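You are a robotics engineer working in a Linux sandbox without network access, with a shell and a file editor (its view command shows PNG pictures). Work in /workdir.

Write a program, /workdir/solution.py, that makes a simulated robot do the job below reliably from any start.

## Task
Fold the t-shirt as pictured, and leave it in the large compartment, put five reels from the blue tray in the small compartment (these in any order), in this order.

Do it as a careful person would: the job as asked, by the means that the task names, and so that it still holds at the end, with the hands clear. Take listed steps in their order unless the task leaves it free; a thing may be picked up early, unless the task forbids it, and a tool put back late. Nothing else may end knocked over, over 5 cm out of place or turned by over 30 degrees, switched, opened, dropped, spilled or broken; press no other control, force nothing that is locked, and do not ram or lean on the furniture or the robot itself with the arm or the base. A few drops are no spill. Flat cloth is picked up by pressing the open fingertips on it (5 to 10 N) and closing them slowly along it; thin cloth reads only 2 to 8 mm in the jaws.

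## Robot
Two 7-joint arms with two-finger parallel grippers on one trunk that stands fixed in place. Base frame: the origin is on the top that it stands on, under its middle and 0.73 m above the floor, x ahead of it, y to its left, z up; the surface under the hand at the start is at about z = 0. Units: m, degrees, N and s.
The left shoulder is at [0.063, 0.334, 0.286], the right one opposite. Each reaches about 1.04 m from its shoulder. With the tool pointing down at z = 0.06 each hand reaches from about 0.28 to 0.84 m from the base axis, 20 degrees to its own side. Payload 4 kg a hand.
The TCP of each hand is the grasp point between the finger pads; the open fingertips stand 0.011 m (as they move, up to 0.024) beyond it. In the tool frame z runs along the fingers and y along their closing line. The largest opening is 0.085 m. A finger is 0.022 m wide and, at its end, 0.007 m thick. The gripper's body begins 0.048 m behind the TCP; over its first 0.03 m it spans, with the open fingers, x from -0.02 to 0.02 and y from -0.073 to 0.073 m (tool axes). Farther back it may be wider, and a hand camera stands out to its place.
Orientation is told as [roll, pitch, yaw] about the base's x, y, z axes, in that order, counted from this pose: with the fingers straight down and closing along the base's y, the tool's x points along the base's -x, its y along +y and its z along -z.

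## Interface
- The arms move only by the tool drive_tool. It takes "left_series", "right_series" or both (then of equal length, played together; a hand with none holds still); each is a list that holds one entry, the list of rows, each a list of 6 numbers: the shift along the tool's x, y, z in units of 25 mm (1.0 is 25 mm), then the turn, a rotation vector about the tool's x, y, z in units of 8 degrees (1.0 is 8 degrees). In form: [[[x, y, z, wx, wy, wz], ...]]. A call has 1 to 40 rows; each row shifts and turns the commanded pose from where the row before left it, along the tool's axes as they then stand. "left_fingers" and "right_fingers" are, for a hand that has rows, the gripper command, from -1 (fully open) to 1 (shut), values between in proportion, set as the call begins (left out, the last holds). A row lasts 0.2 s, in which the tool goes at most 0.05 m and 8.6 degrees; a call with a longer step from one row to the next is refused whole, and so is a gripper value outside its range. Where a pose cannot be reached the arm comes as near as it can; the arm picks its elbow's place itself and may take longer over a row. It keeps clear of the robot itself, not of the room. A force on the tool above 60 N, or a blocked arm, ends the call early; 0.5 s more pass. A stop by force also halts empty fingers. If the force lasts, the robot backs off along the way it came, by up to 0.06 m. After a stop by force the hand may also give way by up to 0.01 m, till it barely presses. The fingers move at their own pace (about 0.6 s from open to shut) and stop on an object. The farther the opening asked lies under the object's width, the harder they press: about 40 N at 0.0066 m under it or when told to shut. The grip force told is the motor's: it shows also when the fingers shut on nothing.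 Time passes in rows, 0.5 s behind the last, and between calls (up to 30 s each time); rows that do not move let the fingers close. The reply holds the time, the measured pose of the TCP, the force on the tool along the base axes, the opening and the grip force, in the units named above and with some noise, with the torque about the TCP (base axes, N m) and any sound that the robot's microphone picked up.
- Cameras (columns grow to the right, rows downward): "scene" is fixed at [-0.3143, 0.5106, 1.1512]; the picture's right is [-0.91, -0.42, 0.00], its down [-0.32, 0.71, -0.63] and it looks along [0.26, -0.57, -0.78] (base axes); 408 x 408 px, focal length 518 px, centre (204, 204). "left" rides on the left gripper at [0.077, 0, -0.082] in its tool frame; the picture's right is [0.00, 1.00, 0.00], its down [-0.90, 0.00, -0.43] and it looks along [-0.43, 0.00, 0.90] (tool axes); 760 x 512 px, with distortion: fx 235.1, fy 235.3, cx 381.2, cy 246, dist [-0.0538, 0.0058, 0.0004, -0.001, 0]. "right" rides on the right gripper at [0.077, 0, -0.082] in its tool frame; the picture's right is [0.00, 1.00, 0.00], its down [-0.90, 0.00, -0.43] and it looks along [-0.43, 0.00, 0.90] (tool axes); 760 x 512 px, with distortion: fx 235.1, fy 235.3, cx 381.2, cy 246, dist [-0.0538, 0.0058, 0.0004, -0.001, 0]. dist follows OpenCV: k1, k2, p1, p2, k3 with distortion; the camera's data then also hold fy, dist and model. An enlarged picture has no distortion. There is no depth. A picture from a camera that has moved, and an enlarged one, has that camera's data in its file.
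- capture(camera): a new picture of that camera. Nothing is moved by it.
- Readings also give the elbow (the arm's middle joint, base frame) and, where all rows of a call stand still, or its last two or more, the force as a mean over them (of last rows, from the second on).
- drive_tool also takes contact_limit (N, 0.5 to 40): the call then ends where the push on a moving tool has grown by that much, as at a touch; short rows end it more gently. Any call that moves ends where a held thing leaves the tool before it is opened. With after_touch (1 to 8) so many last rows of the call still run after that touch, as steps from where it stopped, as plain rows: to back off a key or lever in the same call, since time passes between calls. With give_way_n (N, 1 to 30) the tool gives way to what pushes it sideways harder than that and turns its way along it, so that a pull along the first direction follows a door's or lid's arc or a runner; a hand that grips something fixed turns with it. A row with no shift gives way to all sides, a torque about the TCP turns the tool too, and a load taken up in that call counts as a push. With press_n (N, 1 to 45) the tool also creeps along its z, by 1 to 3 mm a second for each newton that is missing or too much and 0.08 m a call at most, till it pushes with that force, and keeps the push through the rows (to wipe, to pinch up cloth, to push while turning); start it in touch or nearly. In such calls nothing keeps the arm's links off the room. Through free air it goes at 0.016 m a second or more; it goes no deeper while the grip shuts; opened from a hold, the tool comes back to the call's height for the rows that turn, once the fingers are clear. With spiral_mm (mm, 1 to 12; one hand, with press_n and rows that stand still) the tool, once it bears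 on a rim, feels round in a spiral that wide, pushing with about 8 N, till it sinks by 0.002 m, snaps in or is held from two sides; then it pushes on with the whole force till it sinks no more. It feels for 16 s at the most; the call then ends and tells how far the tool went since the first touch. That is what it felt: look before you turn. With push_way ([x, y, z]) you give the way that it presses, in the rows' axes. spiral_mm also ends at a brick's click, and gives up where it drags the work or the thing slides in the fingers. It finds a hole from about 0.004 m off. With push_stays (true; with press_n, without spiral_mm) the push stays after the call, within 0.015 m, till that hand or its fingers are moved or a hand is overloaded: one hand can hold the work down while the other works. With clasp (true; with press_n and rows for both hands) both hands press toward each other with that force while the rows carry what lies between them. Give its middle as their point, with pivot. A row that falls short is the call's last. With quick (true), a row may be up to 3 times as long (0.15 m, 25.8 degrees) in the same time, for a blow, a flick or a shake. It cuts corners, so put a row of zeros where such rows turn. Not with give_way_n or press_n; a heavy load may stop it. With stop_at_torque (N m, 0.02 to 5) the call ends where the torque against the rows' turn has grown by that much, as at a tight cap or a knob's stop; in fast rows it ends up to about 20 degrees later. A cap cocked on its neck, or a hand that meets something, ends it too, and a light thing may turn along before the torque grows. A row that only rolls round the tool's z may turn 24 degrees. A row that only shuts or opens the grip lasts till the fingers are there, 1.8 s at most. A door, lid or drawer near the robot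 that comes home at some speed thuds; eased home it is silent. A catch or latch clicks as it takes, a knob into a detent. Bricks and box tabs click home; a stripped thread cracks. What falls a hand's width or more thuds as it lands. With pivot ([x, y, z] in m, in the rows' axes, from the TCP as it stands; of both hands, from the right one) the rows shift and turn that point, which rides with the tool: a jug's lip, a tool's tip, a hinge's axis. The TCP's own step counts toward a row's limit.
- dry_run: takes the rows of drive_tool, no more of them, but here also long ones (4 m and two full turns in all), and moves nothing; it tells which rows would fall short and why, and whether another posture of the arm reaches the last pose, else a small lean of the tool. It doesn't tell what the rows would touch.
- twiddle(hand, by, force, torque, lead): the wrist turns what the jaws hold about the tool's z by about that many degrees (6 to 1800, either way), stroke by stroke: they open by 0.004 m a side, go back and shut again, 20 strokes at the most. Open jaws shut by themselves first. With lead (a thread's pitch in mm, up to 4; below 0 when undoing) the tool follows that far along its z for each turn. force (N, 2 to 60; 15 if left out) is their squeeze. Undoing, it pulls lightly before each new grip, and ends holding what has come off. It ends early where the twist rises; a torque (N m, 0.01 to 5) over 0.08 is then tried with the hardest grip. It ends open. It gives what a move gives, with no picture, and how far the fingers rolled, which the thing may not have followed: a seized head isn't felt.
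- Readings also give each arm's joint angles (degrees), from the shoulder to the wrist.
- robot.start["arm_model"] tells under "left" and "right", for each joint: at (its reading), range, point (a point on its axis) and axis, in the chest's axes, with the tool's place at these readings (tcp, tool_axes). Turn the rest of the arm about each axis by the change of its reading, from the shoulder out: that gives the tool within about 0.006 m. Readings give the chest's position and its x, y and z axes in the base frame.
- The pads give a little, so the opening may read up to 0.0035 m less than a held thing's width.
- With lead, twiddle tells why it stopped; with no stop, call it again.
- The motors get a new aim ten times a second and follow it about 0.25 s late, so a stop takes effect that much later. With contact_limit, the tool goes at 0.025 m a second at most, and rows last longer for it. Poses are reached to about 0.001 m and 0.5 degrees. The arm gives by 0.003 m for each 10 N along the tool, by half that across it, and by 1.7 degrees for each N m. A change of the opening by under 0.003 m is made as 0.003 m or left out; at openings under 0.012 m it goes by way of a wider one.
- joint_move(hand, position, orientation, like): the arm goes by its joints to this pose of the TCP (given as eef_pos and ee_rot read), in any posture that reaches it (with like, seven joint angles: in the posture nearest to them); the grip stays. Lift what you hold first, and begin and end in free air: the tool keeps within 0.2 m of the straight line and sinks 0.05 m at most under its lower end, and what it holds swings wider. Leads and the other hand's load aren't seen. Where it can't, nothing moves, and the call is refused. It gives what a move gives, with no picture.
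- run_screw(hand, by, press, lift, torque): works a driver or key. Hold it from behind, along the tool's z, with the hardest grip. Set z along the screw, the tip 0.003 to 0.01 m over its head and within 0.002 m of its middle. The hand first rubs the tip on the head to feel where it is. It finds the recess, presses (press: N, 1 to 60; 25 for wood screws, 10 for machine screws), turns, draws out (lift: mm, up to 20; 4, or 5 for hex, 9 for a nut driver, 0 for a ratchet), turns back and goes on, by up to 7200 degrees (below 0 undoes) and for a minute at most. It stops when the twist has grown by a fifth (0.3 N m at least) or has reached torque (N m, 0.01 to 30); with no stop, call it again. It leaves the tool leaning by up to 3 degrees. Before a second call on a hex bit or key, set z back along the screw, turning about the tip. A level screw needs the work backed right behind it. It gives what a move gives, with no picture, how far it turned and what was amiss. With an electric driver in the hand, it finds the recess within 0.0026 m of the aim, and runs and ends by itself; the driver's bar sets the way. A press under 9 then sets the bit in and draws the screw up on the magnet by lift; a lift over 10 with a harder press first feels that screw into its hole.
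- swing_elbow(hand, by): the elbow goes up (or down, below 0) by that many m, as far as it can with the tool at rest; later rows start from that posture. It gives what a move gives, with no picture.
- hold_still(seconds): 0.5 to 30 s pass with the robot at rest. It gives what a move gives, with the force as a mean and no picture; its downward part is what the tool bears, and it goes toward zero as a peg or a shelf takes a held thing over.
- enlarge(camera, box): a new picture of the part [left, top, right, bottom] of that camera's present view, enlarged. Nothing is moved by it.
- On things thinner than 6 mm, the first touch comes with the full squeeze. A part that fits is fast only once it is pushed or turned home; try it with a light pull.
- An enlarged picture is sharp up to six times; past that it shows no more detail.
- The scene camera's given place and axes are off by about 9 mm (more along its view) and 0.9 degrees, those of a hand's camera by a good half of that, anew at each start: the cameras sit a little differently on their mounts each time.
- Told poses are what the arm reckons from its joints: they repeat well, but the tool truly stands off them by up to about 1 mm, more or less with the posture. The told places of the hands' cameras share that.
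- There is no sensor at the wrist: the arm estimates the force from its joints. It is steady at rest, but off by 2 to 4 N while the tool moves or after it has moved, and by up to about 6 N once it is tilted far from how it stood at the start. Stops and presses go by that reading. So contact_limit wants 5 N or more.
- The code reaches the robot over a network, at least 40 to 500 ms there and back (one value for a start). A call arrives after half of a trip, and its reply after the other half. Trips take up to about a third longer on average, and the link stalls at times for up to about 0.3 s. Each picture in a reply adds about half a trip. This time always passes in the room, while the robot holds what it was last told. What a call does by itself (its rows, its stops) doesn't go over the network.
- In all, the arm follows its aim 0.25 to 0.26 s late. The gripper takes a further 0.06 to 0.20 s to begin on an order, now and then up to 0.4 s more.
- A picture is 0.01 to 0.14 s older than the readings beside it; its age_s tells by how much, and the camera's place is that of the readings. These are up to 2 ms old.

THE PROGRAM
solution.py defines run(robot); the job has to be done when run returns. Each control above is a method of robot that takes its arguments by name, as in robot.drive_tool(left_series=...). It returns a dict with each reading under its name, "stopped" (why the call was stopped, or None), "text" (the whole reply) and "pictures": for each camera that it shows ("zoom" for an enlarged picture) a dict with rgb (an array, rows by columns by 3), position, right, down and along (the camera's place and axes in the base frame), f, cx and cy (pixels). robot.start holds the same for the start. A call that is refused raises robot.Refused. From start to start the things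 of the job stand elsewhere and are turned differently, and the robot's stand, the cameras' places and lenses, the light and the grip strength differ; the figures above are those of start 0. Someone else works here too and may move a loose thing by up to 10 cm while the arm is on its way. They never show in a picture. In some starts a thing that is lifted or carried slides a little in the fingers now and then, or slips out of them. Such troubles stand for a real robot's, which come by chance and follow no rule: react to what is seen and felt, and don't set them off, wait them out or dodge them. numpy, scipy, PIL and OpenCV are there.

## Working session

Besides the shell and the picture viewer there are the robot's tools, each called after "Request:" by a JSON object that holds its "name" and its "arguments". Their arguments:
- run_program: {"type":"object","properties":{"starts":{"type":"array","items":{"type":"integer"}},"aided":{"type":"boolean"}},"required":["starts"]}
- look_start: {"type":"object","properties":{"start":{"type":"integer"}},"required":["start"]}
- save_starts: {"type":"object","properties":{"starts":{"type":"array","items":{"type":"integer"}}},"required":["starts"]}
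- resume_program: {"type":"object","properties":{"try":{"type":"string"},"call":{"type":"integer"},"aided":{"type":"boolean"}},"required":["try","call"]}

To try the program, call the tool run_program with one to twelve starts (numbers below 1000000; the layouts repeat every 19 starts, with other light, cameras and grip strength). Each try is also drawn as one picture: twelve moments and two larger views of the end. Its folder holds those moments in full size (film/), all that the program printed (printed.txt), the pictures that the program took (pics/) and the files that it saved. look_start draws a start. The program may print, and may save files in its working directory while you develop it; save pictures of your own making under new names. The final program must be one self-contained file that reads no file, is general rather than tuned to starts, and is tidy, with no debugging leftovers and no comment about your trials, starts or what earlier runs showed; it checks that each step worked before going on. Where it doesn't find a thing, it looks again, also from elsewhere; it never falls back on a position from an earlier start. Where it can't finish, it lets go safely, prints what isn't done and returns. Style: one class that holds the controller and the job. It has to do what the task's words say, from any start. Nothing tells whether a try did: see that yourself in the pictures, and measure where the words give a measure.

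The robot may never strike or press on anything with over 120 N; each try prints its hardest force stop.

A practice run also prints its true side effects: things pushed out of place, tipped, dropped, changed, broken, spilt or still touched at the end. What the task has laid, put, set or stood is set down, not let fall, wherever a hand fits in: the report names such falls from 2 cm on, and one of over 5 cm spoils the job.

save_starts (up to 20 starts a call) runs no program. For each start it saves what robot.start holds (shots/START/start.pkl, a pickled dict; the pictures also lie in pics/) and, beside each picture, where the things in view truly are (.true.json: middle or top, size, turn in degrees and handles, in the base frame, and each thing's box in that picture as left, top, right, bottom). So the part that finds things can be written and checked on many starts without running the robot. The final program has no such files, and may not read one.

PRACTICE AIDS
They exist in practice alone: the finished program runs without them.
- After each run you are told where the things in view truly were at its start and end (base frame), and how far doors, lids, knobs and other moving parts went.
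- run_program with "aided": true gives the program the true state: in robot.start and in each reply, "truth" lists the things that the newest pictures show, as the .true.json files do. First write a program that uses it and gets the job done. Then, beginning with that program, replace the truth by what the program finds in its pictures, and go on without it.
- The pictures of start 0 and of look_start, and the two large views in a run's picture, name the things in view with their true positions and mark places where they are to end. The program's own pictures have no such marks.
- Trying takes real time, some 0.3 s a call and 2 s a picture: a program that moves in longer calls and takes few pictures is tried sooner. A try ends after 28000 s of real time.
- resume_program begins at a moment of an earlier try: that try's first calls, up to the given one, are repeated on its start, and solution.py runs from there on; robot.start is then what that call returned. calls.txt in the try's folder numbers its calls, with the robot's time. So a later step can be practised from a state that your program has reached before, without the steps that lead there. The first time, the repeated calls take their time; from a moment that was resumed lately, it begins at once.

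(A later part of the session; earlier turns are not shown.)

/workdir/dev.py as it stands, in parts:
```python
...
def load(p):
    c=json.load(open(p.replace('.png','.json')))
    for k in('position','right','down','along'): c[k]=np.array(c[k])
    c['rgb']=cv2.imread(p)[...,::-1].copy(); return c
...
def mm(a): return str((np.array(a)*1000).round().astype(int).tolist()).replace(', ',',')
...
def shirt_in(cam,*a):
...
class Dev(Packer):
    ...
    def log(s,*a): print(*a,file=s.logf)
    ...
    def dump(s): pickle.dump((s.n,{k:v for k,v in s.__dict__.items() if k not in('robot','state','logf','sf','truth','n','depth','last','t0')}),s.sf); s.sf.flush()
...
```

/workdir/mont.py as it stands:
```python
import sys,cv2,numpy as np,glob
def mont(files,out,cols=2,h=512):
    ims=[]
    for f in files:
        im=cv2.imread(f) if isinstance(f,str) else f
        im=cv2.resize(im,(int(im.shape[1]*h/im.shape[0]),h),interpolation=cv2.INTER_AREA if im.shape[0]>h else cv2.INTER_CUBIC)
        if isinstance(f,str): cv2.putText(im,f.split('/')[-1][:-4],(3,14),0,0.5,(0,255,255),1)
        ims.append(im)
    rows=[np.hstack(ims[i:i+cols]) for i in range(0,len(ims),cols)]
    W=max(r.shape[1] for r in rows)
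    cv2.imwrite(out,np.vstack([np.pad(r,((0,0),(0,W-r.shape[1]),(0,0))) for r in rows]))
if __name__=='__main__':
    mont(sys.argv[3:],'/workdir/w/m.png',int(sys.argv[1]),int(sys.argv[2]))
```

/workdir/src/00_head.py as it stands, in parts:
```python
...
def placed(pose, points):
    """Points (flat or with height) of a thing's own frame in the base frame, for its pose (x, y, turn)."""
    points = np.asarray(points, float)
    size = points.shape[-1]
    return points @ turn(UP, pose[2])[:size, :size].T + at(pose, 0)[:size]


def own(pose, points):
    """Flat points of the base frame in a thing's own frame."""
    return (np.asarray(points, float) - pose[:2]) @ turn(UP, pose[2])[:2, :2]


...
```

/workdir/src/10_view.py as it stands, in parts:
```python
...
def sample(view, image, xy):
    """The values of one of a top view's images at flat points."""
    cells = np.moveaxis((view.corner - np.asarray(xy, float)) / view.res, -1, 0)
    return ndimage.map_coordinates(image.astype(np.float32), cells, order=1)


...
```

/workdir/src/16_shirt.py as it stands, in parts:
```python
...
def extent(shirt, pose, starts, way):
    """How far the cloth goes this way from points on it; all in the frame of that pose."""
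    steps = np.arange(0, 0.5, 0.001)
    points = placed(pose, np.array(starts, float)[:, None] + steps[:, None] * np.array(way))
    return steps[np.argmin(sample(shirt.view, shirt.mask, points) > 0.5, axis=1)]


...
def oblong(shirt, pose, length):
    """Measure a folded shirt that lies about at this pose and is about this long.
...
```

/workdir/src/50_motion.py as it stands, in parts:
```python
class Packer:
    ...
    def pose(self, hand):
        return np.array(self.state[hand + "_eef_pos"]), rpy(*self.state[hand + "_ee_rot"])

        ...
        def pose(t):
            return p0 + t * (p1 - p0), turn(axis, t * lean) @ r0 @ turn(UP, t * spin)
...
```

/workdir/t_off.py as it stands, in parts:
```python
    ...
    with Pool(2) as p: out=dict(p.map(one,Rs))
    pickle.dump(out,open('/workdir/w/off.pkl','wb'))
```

View /workdir/w/m.png

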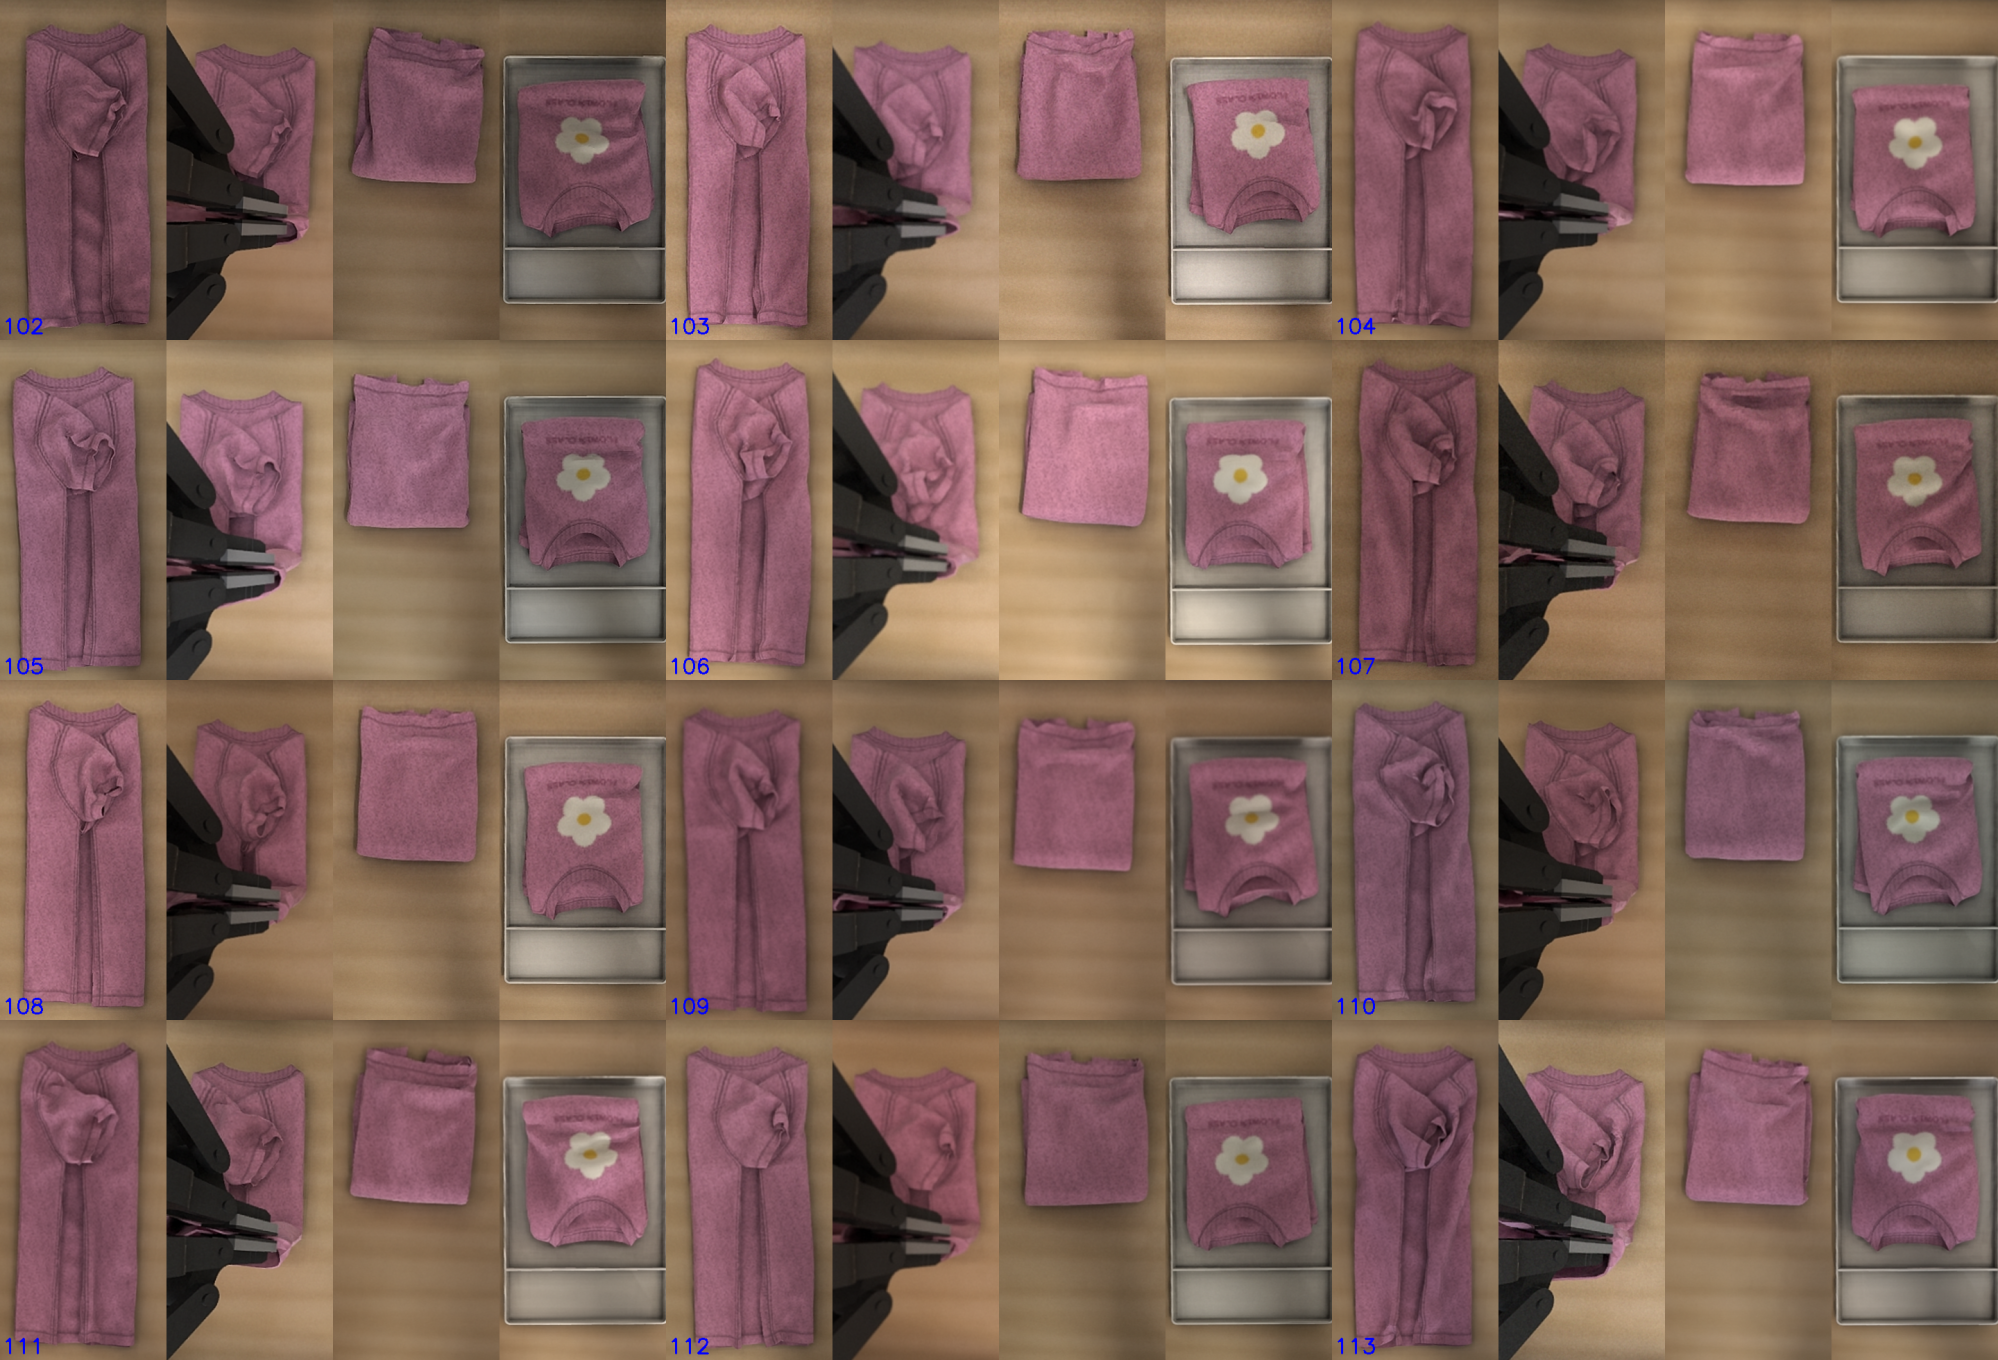

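```bash
cd /workdir; cat > t_off2.py <<'E'
from dev import *
out=pickle.load(open('/workdir/w/off.pkl','rb'))
peep={100:0,101:15,82:14,91:14,92:0,93:3,94:16,95:12,96:16,97:7,98:20,99:0,102:-2,103:16,104:4,105:9,106:-12,107:-2,108:5,109:15,110:20,111:0,112:-9,113:0}
rows=[]
for R,d in out.items():
    st=int(R.split('start')[1]); F={}
    sh=shirt_in(d['strip'],0.008); p=oblong(sh,np.r_[sh.middle-(0.215,0),0],0.425); P=p.pose
    def centre(sh,P,xs):
        l,r=(extent(sh,P,[(x,0) for x in xs],(0,s)) for s in(1,-1)); return 500*np.mean(l-r),1000*np.mean(l),1000*np.mean(r)
    ac=np.linspace(-0.068,0.068,9)
    F['s_ang']=P[2]; F['s_y']=P[1]*1000; F['s_x']=P[0]*1000
    F['hemslope']=np.degrees(np.polyfit(ac,p.near,1)[0])
    F['c_hem']=centre(sh,P,(0.015,0.03))[0]; F['c_mid']=centre(sh,P,(0.18,0.2,0.22))[0]; F['c_col']=centre(sh,P,(0.35,0.37,0.39))[0]
    F['w_hem']=1000*p.widths[0]; F['w_mid']=1000*p.widths[4]; F['w_col']=1000*p.widths[-2]
    q=own(P,sh.border); L=q[q[:,1]>0.02]; Rr=q[q[:,1]<-0.02]; a,b=L[np.argmax(L[:,0])],Rr[np.argmax(Rr[:,0])]
    F['neck_y']=500*(a[1]+b[1]); F['neckslope']=np.degrees((a[0]-b[0])/(a[1]-b[1])); F['len']=500*(a[0]+b[0])
    m=shirt_in(d['mid'],0.006); q=own(P,m.border); q=q[q[:,0]>0.3]; L=q[q[:,1]>0.02]; Rr=q[q[:,1]<-0.02]; a,b=L[np.argmax(L[:,0])],Rr[np.argmax(Rr[:,0])]
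    F['m_neck_y']=500*(a[1]+b[1]); F['m_slope']=np.degrees((a[0]-b[0])/(a[1]-b[1])); F['m_len']=500*(a[0]+b[0])
    F['m_col']=centre(m,P,np.array([-0.05,-0.04])+F['m_len']/1000)[0]; F['m_right']=centre(m,P,(0.2,0.22))[2]
    sh=shirt_in(d['bench'],0.014); b=oblong(sh,np.r_[sh.middle-(0.11,0),0],0.22)
    F['b_ang']=b.pose[2]-P[2]; F['b_fold']=np.degrees(np.polyfit(ac,b.near,1)[0]); F['b_fold_s']=F['b_fold']-F['b_ang']
    F['b_far']=np.degrees(np.polyfit(ac,b.far,1)[0]); F['b_len']=1000*np.median(b.far); F['b_y']=1000*own(P,b.pose[:2])[1]
    F['b_hem']=centre(sh,b.pose,(0.19,0.195))[0]; F['b_ch']=centre(sh,b.pose,(0.14,0.16))[0]; F['b_d']=F['b_hem']-F['b_ch']
    sh=shirt_in(d['tray'],0.02); t=oblong(sh,np.r_[sh.middle-(0.11,0),0],0.22)
    F['t_flare']=1000*(t.widths[1:3].max()-t.widths[-3:].mean()); F['t_w']=1000*np.ptp(own(t.pose,sh.border)[:,1])
    F['run']=float('033' in R); F['peep']=peep[st]; rows.append(F); print(st,' '.join(f'{v:.0f}' if abs(v)>30 else f'{v:.1f}' for v in F.values()))
K=list(rows[0]); X=np.array([[r[k] for k in K] for r in rows]); print(K)
pickle.dump((K,X),open('/workdir/w/feat.pkl','wb'))
run=X[:,K.index('run')]; Y=X.copy()
for r in(0,1): Y[run==r]-=Y[run==r].mean(0)
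for i,k in enumerate(K[:-2]): print(f'{k:10s} mean {X[:,i].mean():7.1f} sd {Y[:,i].std():5.1f} corr {np.corrcoef(Y[:,i],Y[:,-1])[0,1]:5.2f} slope {np.polyfit(Y[:,i],Y[:,-1],1)[0]:6.2f}')
print(Y[:,-1].std())
E
python t_off2.py
```

```text
100 0.0 -151 165 2.3 -1.2 0.5 -1.0 176 171 167 -9.8 1.7 436 -17.3 3.4 402 -18.8 0.0 -3.2 -0.3 2.9 -2.5 215 6.0 3.2 -1.8 5.0 18.7 189 0.0 0.0
101 1.3 -149 160 1.9 0.0 -0.5 0.8 166 166 165 5.1 1.9 432 -4.1 3.5 400 -4.8 42 -1.8 1.5 3.3 -1.7 210 5.0 4.8 -1.5 6.3 29.7 197 0.0 15.0
82 0.6 -143 165 1.1 0.8 -0.8 0.0 167 163 159 8.1 1.2 434 1.4 4.0 404 -1.5 0.0 -4.1 0.2 4.3 2.4 210 13.7 1.5 -0.5 2.0 22.3 182 0.0 14.0
91 5.0 -157 163 3.8 1.0 -1.8 -0.2 168 165 169 -3.7 1.6 431 -7.3 2.8 403 -15.3 0.0 0.2 -2.2 -2.4 -3.4 217 2.1 3.3 -2.0 5.2 25.3 195 0.0 14.0
92 -1.4 -147 164 -0.1 -0.5 0.5 -0.5 167 162 166 2.5 2.0 430 0.4 3.1 406 -0.5 40 -2.7 2.9 5.6 8.0 203 8.0 2.3 -0.5 2.8 8.3 178 0.0 0.0
93 0.8 -156 161 1.2 0.5 -1.7 0.5 152 162 168 -2.0 -0.3 433 -7.7 0.2 407 -1.3 42 1.1 -0.8 -1.9 0.4 209 -4.9 5.0 -1.0 6.0 14.7 175 0.0 3.0
94 0.9 -151 167 3.5 1.3 -0.2 -1.7 164 164 163 0.9 4.2 428 -2.6 7.4 400 -8.0 0.0 -4.1 1.4 5.5 2.6 208 13.3 3.5 -1.2 4.8 27.7 190 0.0 16.0
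95 -0.2 -156 166 1.9 0.0 0.7 -1.7 173 169 163 -3.6 3.1 433 -4.7 4.8 403 -0.8 0.0 -3.1 -0.6 2.5 1.0 210 13.8 4.0 -1.3 5.3 29.7 193 0.0 12.0
96 1.0 -158 161 1.4 0.5 -0.2 -0.7 172 169 170 5.0 3.3 436 -5.4 7.2 401 -6.5 0.0 -4.3 3.5 7.7 5.8 204 13.1 8.5 -2.0 10.5 22.3 193 0.0 16.0
97 -0.5 -146 164 0.8 -0.5 0.3 -1.0 168 165 164 -3.8 0.6 434 -3.0 0.6 406 -5.2 41 -1.9 -0.3 1.6 2.0 216 6.9 0.5 -0.3 0.8 21.7 184 0.0 7.0
98 1.3 -147 165 3.3 1.3 -0.8 0.2 166 165 160 -6.1 3.0 431 -11.9 4.2 401 -3.8 0.0 0.3 1.9 1.7 -2.7 215 2.1 4.3 -1.5 5.8 35 195 0.0 20.0
99 1.8 -146 157 2.2 -0.8 1.2 -0.5 163 171 174 0.9 1.8 434 -0.5 3.0 400 1.2 41 -3.8 -1.1 2.7 -3.1 214 8.8 0.5 -0.3 0.8 9.7 183 0.0 0.0
102 0.6 -158 162 -2.1 -0.2 1.0 -0.7 173 176 175 0.9 -0.5 431 -8.3 3.5 402 -11.5 0.0 -6.6 -2.8 3.9 5.2 208 10.9 -1.0 0.5 -1.5 15.3 194 1.0 -2.0
103 0.4 -149 163 1.9 0.5 -1.7 1.0 170 174 172 1.3 1.6 429 -1.5 3.4 405 -1.8 40 0.3 -0.2 -0.4 0.5 212 1.0 -1.8 0.5 -2.3 17.3 188 1.0 16.0
104 0.4 -148 163 2.6 0.5 -0.5 -0.2 163 169 166 -1.3 3.2 431 -4.6 4.9 400 -1.5 0.0 -1.8 -0.4 1.3 -1.5 218 2.2 -0.8 0.5 -1.3 14.0 179 1.0 4.0
105 1.9 -149 159 -1.1 1.5 -1.2 0.7 171 172 176 10.3 -0.9 429 3.3 2.5 399 0.0 42 -2.8 -0.2 2.6 3.7 208 4.8 -1.8 -0.5 -1.3 16.7 188 1.0 9.0
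106 -0.4 -149 165 2.0 3.0 -1.3 0.2 167 172 166 -0.6 3.0 433 0.2 1.9 401 -2.7 42 -2.0 2.4 4.4 3.5 216 -1.1 -1.8 1.0 -2.7 10.7 182 1.0 -12.0
107 -0.2 -153 165 2.4 0.8 -1.2 0.7 167 167 169 4.7 2.6 432 -1.4 5.0 402 -2.5 0.0 -2.6 -0.1 2.6 -1.9 211 4.2 -0.5 0.3 -0.8 10.0 178 1.0 -2.0
108 0.2 -152 164 3.8 1.2 -1.0 1.3 173 168 165 2.9 2.5 432 -1.0 3.7 406 2.0 0.0 -1.5 1.5 3.0 -0.5 217 1.5 1.3 -0.5 1.8 10.0 173 1.0 5.0
109 1.8 -149 157 3.5 1.0 -0.7 -0.5 167 167 167 0.9 3.5 430 -4.3 5.6 402 -2.3 0.0 -3.3 1.2 4.5 0.2 214 6.9 -0.3 0.3 -0.5 23.7 192 1.0 15.0
110 1.5 -152 167 1.1 0.5 0.2 -0.2 169 168 166 11.4 -0.2 430 2.1 2.7 403 -5.8 0.0 -1.5 1.9 3.4 2.1 212 1.0 1.5 -1.5 3.0 18.3 185 1.0 20.0
111 -1.4 -137 164 0.4 1.2 -0.3 1.2 172 170 171 -8.3 -0.3 432 -12.0 0.3 403 -9.3 0.0 -2.4 0.6 3.0 1.3 216 3.0 -5.0 1.0 -6.0 7.3 173 1.0 0.0
112 1.9 -158 160 0.5 0.8 -0.5 -0.8 170 171 172 7.6 1.9 430 7.1 0.2 401 -10.2 0.0 -0.6 -1.0 -0.4 5.2 210 -4.8 -2.0 1.5 -3.5 18.3 188 1.0 -9.0
113 -0.3 -146 161 -2.1 -1.5 1.2 -1.8 165 164 177 0.7 0.8 431 -5.5 2.5 401 -15.2 0.0 -2.7 -0.4 2.3 5.6 208 1.6 -2.8 1.0 -3.8 16.3 182 1.0 0.0
['s_ang', 's_y', 's_x', 'hemslope', 'c_hem', 'c_mid', 'c_col', 'w_hem', 'w_mid', 'w_col', 'neck_y', 'neckslope', 'len', 'm_neck_y', 'm_slope', 'm_len', 'm_col', 'm_right', 'b_ang', 'b_fold', 'b_fold_s', 'b_far', 'b_len', 'b_y', 'b_hem', 'b_ch', 'b_d', 't_flare', 't_w', 'run', 'peep']
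s_ang      mean     0.7 sd   1.3 corr  0.37 slope   2.37
s_y        mean  -150.4 sd   5.0 corr  0.04 slope   0.06
s_x        mean   162.8 sd   2.7 corr  0.09 slope   0.28
hemslope   mean     1.5 sd   1.6 corr  0.30 slope   1.59
c_hem      mean     0.5 sd   0.9 corr  0.17 slope   1.55
c_mid      mean    -0.4 sd   0.9 corr -0.24 slope  -2.29
c_col      mean    -0.2 sd   0.8 corr  0.15 slope   1.54
w_hem      mean   167.9 sd   4.6 corr  0.09 slope   0.16
w_mid      mean   167.9 sd   3.2 corr -0.15 slope  -0.38
w_col      mean   167.9 sd   4.1 corr -0.30 slope  -0.61
neck_y     mean     1.0 sd   5.1 corr  0.27 slope   0.45
neckslope  mean     1.7 sd   1.4 corr  0.09 slope   0.54
len        mean   431.8 sd   1.8 corr -0.43 slope  -1.95
m_neck_y   mean    -3.7 sd   5.0 corr  0.01 slope   0.01
m_slope    mean     3.3 sd   1.9 corr  0.47 slope   2.10
m_len      mean   402.4 sd   2.2 corr -0.06 slope  -0.22
m_col      mean    -5.2 sd   5.5 corr  0.16 slope   0.24
m_right    mean    13.8 sd  19.1 corr -0.24 slope  -0.10
b_ang      mean    -2.3 sd   1.7 corr  0.13 slope   0.63
b_fold     mean     0.4 sd   1.5 corr  0.24 slope   1.34
b_fold_s   mean     2.6 sd   2.3 corr  0.06 slope   0.23
b_far      mean     1.3 sd   3.1 corr -0.20 slope  -0.55
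b_len      mean   211.7 sd   4.0 corr  0.00 slope   0.01
b_y        mean     5.0 sd   4.7 corr  0.23 slope   0.40
b_hem      mean     1.1 sd   1.9 corr  0.42 slope   1.86
b_ch       mean    -0.4 sd   0.7 corr -0.63 slope  -7.45
b_d        mean     1.5 sd   2.5 corr  0.51 slope   1.72
t_flare    mean    18.5 sd   6.4 corr  0.66 slope   0.86
t_w        mean   185.7 sd   6.7 corr  0.43 slope   0.54
8.328957184292507
```

```bash
cd /workdir; for r in 033 032 028; do for d in runs/${r}_*; do f=$(ls $d/pics/*.png | sed -n 4p); echo $d $(date -r $f +%H:%M) $(date -r $d/film.png +%H:%M) $(tail -1 $d/calls.txt); done; done
cat > t_peep.py <<'E'
from dev import *
from mont import mont
out=pickle.load(open('/workdir/w/off.pkl','rb'))
peep={100:0,101:15,82:14,91:14,92:0,93:3,94:16,95:12,96:16,97:7,98:20,99:0,102:-2,103:16,104:4,105:9,106:-12,107:-2,108:5,109:15,110:20,111:0,112:-9,113:0}
ims=[]
for R,d in out.items():
    st=int(R.split('start')[1])
    sh=shirt_in(d['tray'],0.02); t=oblong(sh,np.r_[sh.middle-(0.11,0),0],0.22); row=[]
    for s in(1,-1):
        X,Y=np.meshgrid(np.arange(0.12,-0.01,-0.0005),s*np.arange(0.105,0.05,-0.0005),indexing='ij')
        P=placed(t.pose,np.dstack([X,Y])); im=np.dstack([sample(sh.view,sh.view.rgb[...,k],P) for k in range(3)])
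        im=np.clip(im*130/np.median(sh.view.light[sh.mask]),0,255).astype(np.uint8); im[::20,::20]=(0,255,0)
        row.append(im if s>0 else im[:,::-1])
    im=np.hstack(row)[...,::-1].copy(); cv2.putText(im,f'{st} {peep[st]}',(60,20),0,0.7,(255,0,0),2); ims.append(im)
mont(ims,'/workdir/w/m.png',8,290)
E
python t_peep.py
```

```text
runs/033_start102 00:00 00:00 604 1121.2 s joint_move
runs/033_start103 00:00 00:00 287 615.8 s drive_tool
runs/033_start104 00:00 00:00 278 594.5 s joint_move
runs/033_start105 00:00 00:00 275 538.4 s joint_move
runs/033_start106 00:00 00:00 387 764.6 s drive_tool
runs/033_start107 00:00 00:00 276 554.5 s joint_move
runs/033_start108 00:00 00:00 276 528.6 s drive_tool
runs/033_start109 00:00 00:00 284 536.8 s drive_tool
runs/033_start110 00:00 00:00 278 539.3 s joint_move
runs/033_start111 00:00 00:00 274 535.8 s drive_tool
runs/033_start112 00:00 00:00 346 757.0 s drive_tool
runs/033_start113 00:00 00:00 287 547.2 s joint_move
runs/032_start100 00:00 00:00 177 434.1 s enlarge
runs/032_start101 00:00 00:00 186 405.7 s enlarge
runs/032_start82 00:00 00:00 295 685.5 s joint_move
runs/032_start91 00:00 00:00 177 390.1 s enlarge
runs/032_start92 00:00 00:00 185 394.2 s enlarge
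runs/032_start93 00:00 00:00 273 752.4 s enlarge
runs/032_start94 00:00 00:00 206 476.3 s enlarge
runs/032_start95 00:00 00:00 176 380.4 s enlarge
runs/032_start96 00:00 00:00 175 385.3 s enlarge
runs/032_start97 00:00 00:00 263 641.4 s enlarge
runs/032_start98 00:00 00:00 177 403.3 s enlarge
runs/032_start99 00:00 00:00 179 433.6 s enlarge
runs/028_start67 00:00 00:00 367 940.5 s drive_tool
runs/028_start68 00:00 00:00 462 1076.7 s drive_tool
runs/028_start69 00:00 00:00 519 1159.4 s joint_move
runs/028_start70 00:00 00:00 288 570.8 s joint_move
runs/028_start71 00:00 00:00 326 679.9 s drive_tool
runs/028_start72 00:00 00:00 278 635.5 s joint_move
runs/028_start73 00:00 00:00 508 1083.1 s drive_tool
runs/028_start74 00:00 00:00 499 1097.8 s joint_move
runs/028_start75 00:00 00:00 278 526.5 s joint_move
runs/028_start76 00:00 00:00 287 565.5 s drive_tool
runs/028_start77 00:00 00:00 287 552.7 s drive_tool
runs/028_start78 00:00 00:00 451 972.2 s joint_move
```

View /workdir/w/m.png

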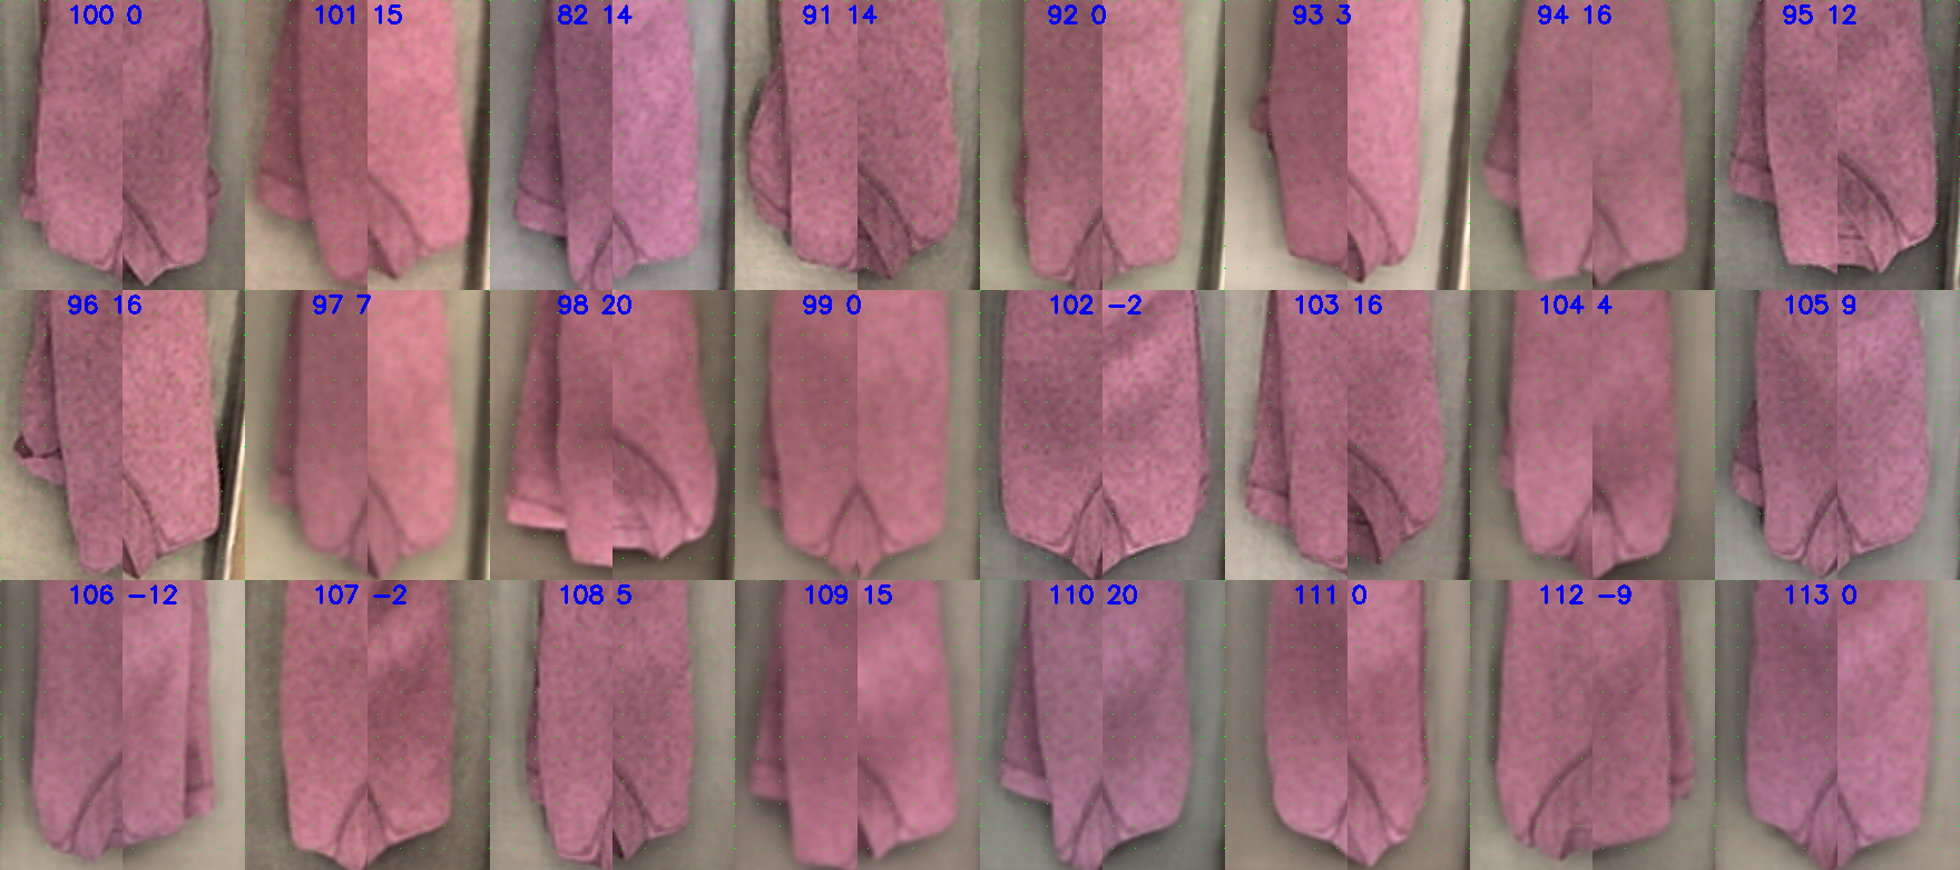

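```bash
cd /workdir; ls runs | sed 's/_start.*//' | uniq -c | tr '\n' ';'; echo; ls runs | grep -v -E '^[0-9]+_start[0-9]+$' | head -30; for d in runs/029_* runs/030_* runs/027_* runs/026_*; do echo $d $(grep -m1 -o -E '^#[0-9]+ [0-9]+s/[0-9]+' $d/log.txt) $(grep -o -E '^#[0-9]+ [0-9]+s/[0-9]+' $d/log.txt | tail -1) $(date -r $d/log.txt +%H:%M); done; for d in runs/032_* runs/028_*; do echo $d $(grep -o -E '^#[0-9]+ [0-9]+s/[0-9]+' $d/log.txt | tail -1); done; cat exp23.py; grep -n enlarge runs/033_start110/calls.txt | tail -2;  grep -n enlarge runs/033_start103/calls.txt | tail -1; grep -n enlarge runs/033_start106/calls.txt | tail -1
```

```text
      1 002;      1 003;      1 004;      4 005;      1 006;      4 007;      8 008;      1 009;      1 010;      1 011;      1 012;      1 013;      1 014;      1 015;      1 016;     12 017;      4 018;      2 019;      4 020;      1 021;      1 022;     12 023;      1 024;     12 025;     12 026;     12 027;     12 028;      1 029;      1 030;     12 031;     12 032;     12 033;
runs/029_start68 #122 302s/7 #180 430s/445 19:12
runs/030_start68 #122 302s/7 #203 478s/1539 19:45
runs/027_start55 #1 2s/2 #175 365s/2446 16:18
runs/027_start56 #1 2s/3 #164 409s/2657 16:22
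runs/027_start57 #1 2s/2 #265 590s/3552 16:37
runs/027_start58 #1 2s/2 #176 370s/2450 16:18
runs/027_start59 #1 2s/2 #187 429s/2669 16:22
runs/027_start60 #1 2s/3 #176 431s/2630 16:21
runs/027_start61 #1 2s/2 #175 401s/2539 16:20
runs/027_start62 #1 2s/2 #177 377s/2396 16:17
runs/027_start63 #1 3s/3 #177 395s/2546 16:20
runs/027_start64 #1 3s/3 #176 461s/2730 16:23
runs/027_start65 #1 2s/2 #187 465s/3028 16:28
runs/027_start66 #1 3s/3 #176 397s/2551 16:20
runs/026_start43 #1 3s/4 #357 804s/5112 14:53
runs/026_start44 #1 2s/2 #329 686s/3498 14:26
runs/026_start45 #1 2s/3 #312 738s/5610 14:59
runs/026_start46 #1 2s/3 #334 776s/5778 15:02
runs/026_start47 #1 2s/3 #403 847s/4728 14:46
runs/026_start48 #1 2s/2 #350 760s/4906 14:47
runs/026_start49 #1 3s/5 #319 766s/4723 14:46
runs/026_start50 #1 2s/3 #330 756s/6049 15:06
runs/026_start51 #1 3s/4 #321 762s/5374 14:57
runs/026_start52 #1 4s/5 #320 783s/5705 15:01
runs/026_start53 #1 3s/4 #328 755s/5806 15:02
runs/026_start54 #1 2s/3 #271 515s/2346 14:07
runs/032_start100 #176 434s/2555
runs/032_start101 #185 406s/2477
runs/032_start82 #295 686s/3024
runs/032_start91 #176 390s/2279
runs/032_start92 #184 394s/2340
runs/032_start93 #272 752s/4225
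runs/032_start94 #205 476s/2845
runs/032_start95 #175 380s/2118
runs/032_start96 #174 385s/2303
runs/032_start97 #262 641s/3908
runs/032_start98 #176 403s/2231
runs/032_start99 #178 433s/2401
runs/028_start67 #367 940s/5533
runs/028_start68 #462 1077s/5835
runs/028_start69 #519 1159s/6156
runs/028_start70 #288 571s/2762
runs/028_start71 #326 680s/3475
runs/028_start72 #278 636s/2824
runs/028_start73 #508 1083s/5927
runs/028_start74 #499 1098s/5976
runs/028_start75 #278 526s/2625
runs/028_start76 #287 566s/2790
runs/028_start77 #287 553s/2554
runs/028_start78 #451 972s/5950
import sys; sys.path.insert(0,'/workdir')
import dev
from dev import *
dev.PATIENCE=520
P=[((-0.12, 0.195, 0), (-0.062, 0.163, 0), (0.015, 0.094, -4), (0.068, 0.02, -7)),
   ((-0.115,0.185,0),(-0.085,0.12,0),(-0.02,0.06,-4),(0.068,0.02,-7))]
class X(Dev):
    def st(s,large):
        t=[t for t in s.truth if 'shirt' in t['name']][0]
        return f"own{mm(own(large,np.array(t['own_corners'])[:,:2]))} neck{mm(own(large,t['neck'][:2]))} top {t['top_z']*1000:.0f}"
    def lay_packet(s,large,leans):
        for k in range(2):
            if k: s.carry([s.abreast(large,x,z,leans) for x,z in((0.03,0.1),(-0.04,0.19),(-0.12,0.245))],0.2,rest=3)
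            v=(stno()+k)%2
            h=s.st(large)
            s.carry([s.abreast(large,x,z,leans,t) for x,z,t in P[v]],0.15)
            print('LAY',k,('now','slack')[v],'hang',h,'laid',s.st(large))
def run(robot):
    s=X(robot)
    def job():
        s.survey(); s.park_leaflet(); print(s.pack_shirt())
    s.go(job)
151:151 325.8 s enlarge
177:177 373.5 s enlarge
176:176 420.7 s enlarge
174:174 409.3 s enlarge
```

```bash
cd /workdir; cat >> src/16_shirt.py <<'E'


def peeping(packet, side):
    """How far the lower half of a turned packet shows beside the upper half, whose edge casts a shade on it."""
    shirt, along = packet.shirt, np.arange(0.016, 0.08, 0.002)
    border = extent(shirt, packet.pose, np.c_[along, 0 * along], (0, side))
    lines = np.array([out + slope * (along - 0.05) for out in np.arange(0.062, 0.1, 0.001)
                      for slope in np.linspace(-0.21, 0.21, 15)])
    within, without = (sample(shirt.view, np.log(shirt.view.light + 4),
                              placed(packet.pose, np.dstack([along + 0 * lines, side * (lines + by)])))
                       for by in (-0.003, 0.002))
    shades = np.mean((within - without) * (border - lines > 0.005), axis=1)
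    return float(np.max(border - lines[shades.argmax()])) if shades.max() > 0.04 else 0.0
E
cat > t_peep2.py <<'E'
import dev
from dev import *
src=open('/workdir/src/16_shirt.py').read(); src=src[src.index('def peeping'):].replace('return float(np.max(border - lines[shades.argmax()])) if shades.max() > 0.04 else 0.0','return float(np.max(border - lines[shades.argmax()])), shades.max()')
exec(src)
out=pickle.load(open('/workdir/w/off.pkl','rb'))
for R,d in out.items():
    st=int(R.split('start')[1])
    sh=shirt_in(d['tray'],0.02); t=oblong(sh,np.r_[sh.middle-(0.11,0),0],0.22); t.shirt=sh
    print(st,[f'{a*1000:.0f} ({b:.3f})' for a,b in (peeping(t,s) for s in(1,-1))], 'shoulders',mm([t.near[0],t.near[-1]]), 'x0',mm(t.pose[:2]))
E
python t_peep2.py
```

```text
100 ['8 (0.159)', '8 (0.093)'] shoulders [-3,2] x0 [297,-151]
101 ['23 (0.222)', '6 (0.049)'] shoulders [0,-2] x0 [306,-166]
82 ['23 (0.304)', '24 (0.010)'] shoulders [2,-3] x0 [303,-164]
91 ['20 (0.338)', '6 (0.008)'] shoulders [-1,2] x0 [302,-160]
92 ['8 (0.116)', '24 (0.014)'] shoulders [0,-6] x0 [305,-166]
93 ['8 (0.068)', '8 (0.012)'] shoulders [1,3] x0 [304,-170]
94 ['16 (0.292)', '8 (0.028)'] shoulders [0,-5] x0 [301,-162]
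95 ['20 (0.312)', '6 (0.031)'] shoulders [-2,2] x0 [300,-168]
96 ['22 (0.225)', '6 (0.048)'] shoulders [1,-4] x0 [306,-174]
97 ['11 (0.219)', '7 (0.005)'] shoulders [0,1] x0 [308,-165]
98 ['26 (0.244)', '7 (0.033)'] shoulders [0,0] x0 [303,-163]
99 ['8 (0.201)', '8 (0.025)'] shoulders [2,0] x0 [307,-156]
102 ['28 (0.033)', '7 (0.091)'] shoulders [3,0] x0 [301,-157]
103 ['21 (0.285)', '6 (0.001)'] shoulders [0,0] x0 [309,-161]
104 ['8 (0.106)', '7 (0.022)'] shoulders [-3,0] x0 [299,-150]
105 ['15 (0.225)', '26 (0.006)'] shoulders [4,-2] x0 [309,-156]
106 ['9 (0.035)', '14 (0.257)'] shoulders [4,-4] x0 [308,-150]
107 ['20 (0.025)', '7 (0.027)'] shoulders [3,-4] x0 [306,-159]
108 ['7 (0.144)', '16 (0.009)'] shoulders [4,-6] x0 [300,-152]
109 ['17 (0.290)', '7 (0.031)'] shoulders [2,-8] x0 [308,-156]
110 ['22 (0.281)', '10 (0.018)'] shoulders [5,-6] x0 [307,-159]
111 ['6 (0.014)', '7 (0.031)'] shoulders [0,6] x0 [310,-159]
112 ['8 (0.028)', '12 (0.207)'] shoulders [3,-4] x0 [308,-156]
113 ['10 (0.038)', '27 (0.015)'] shoulders [3,2] x0 [308,-150]
```

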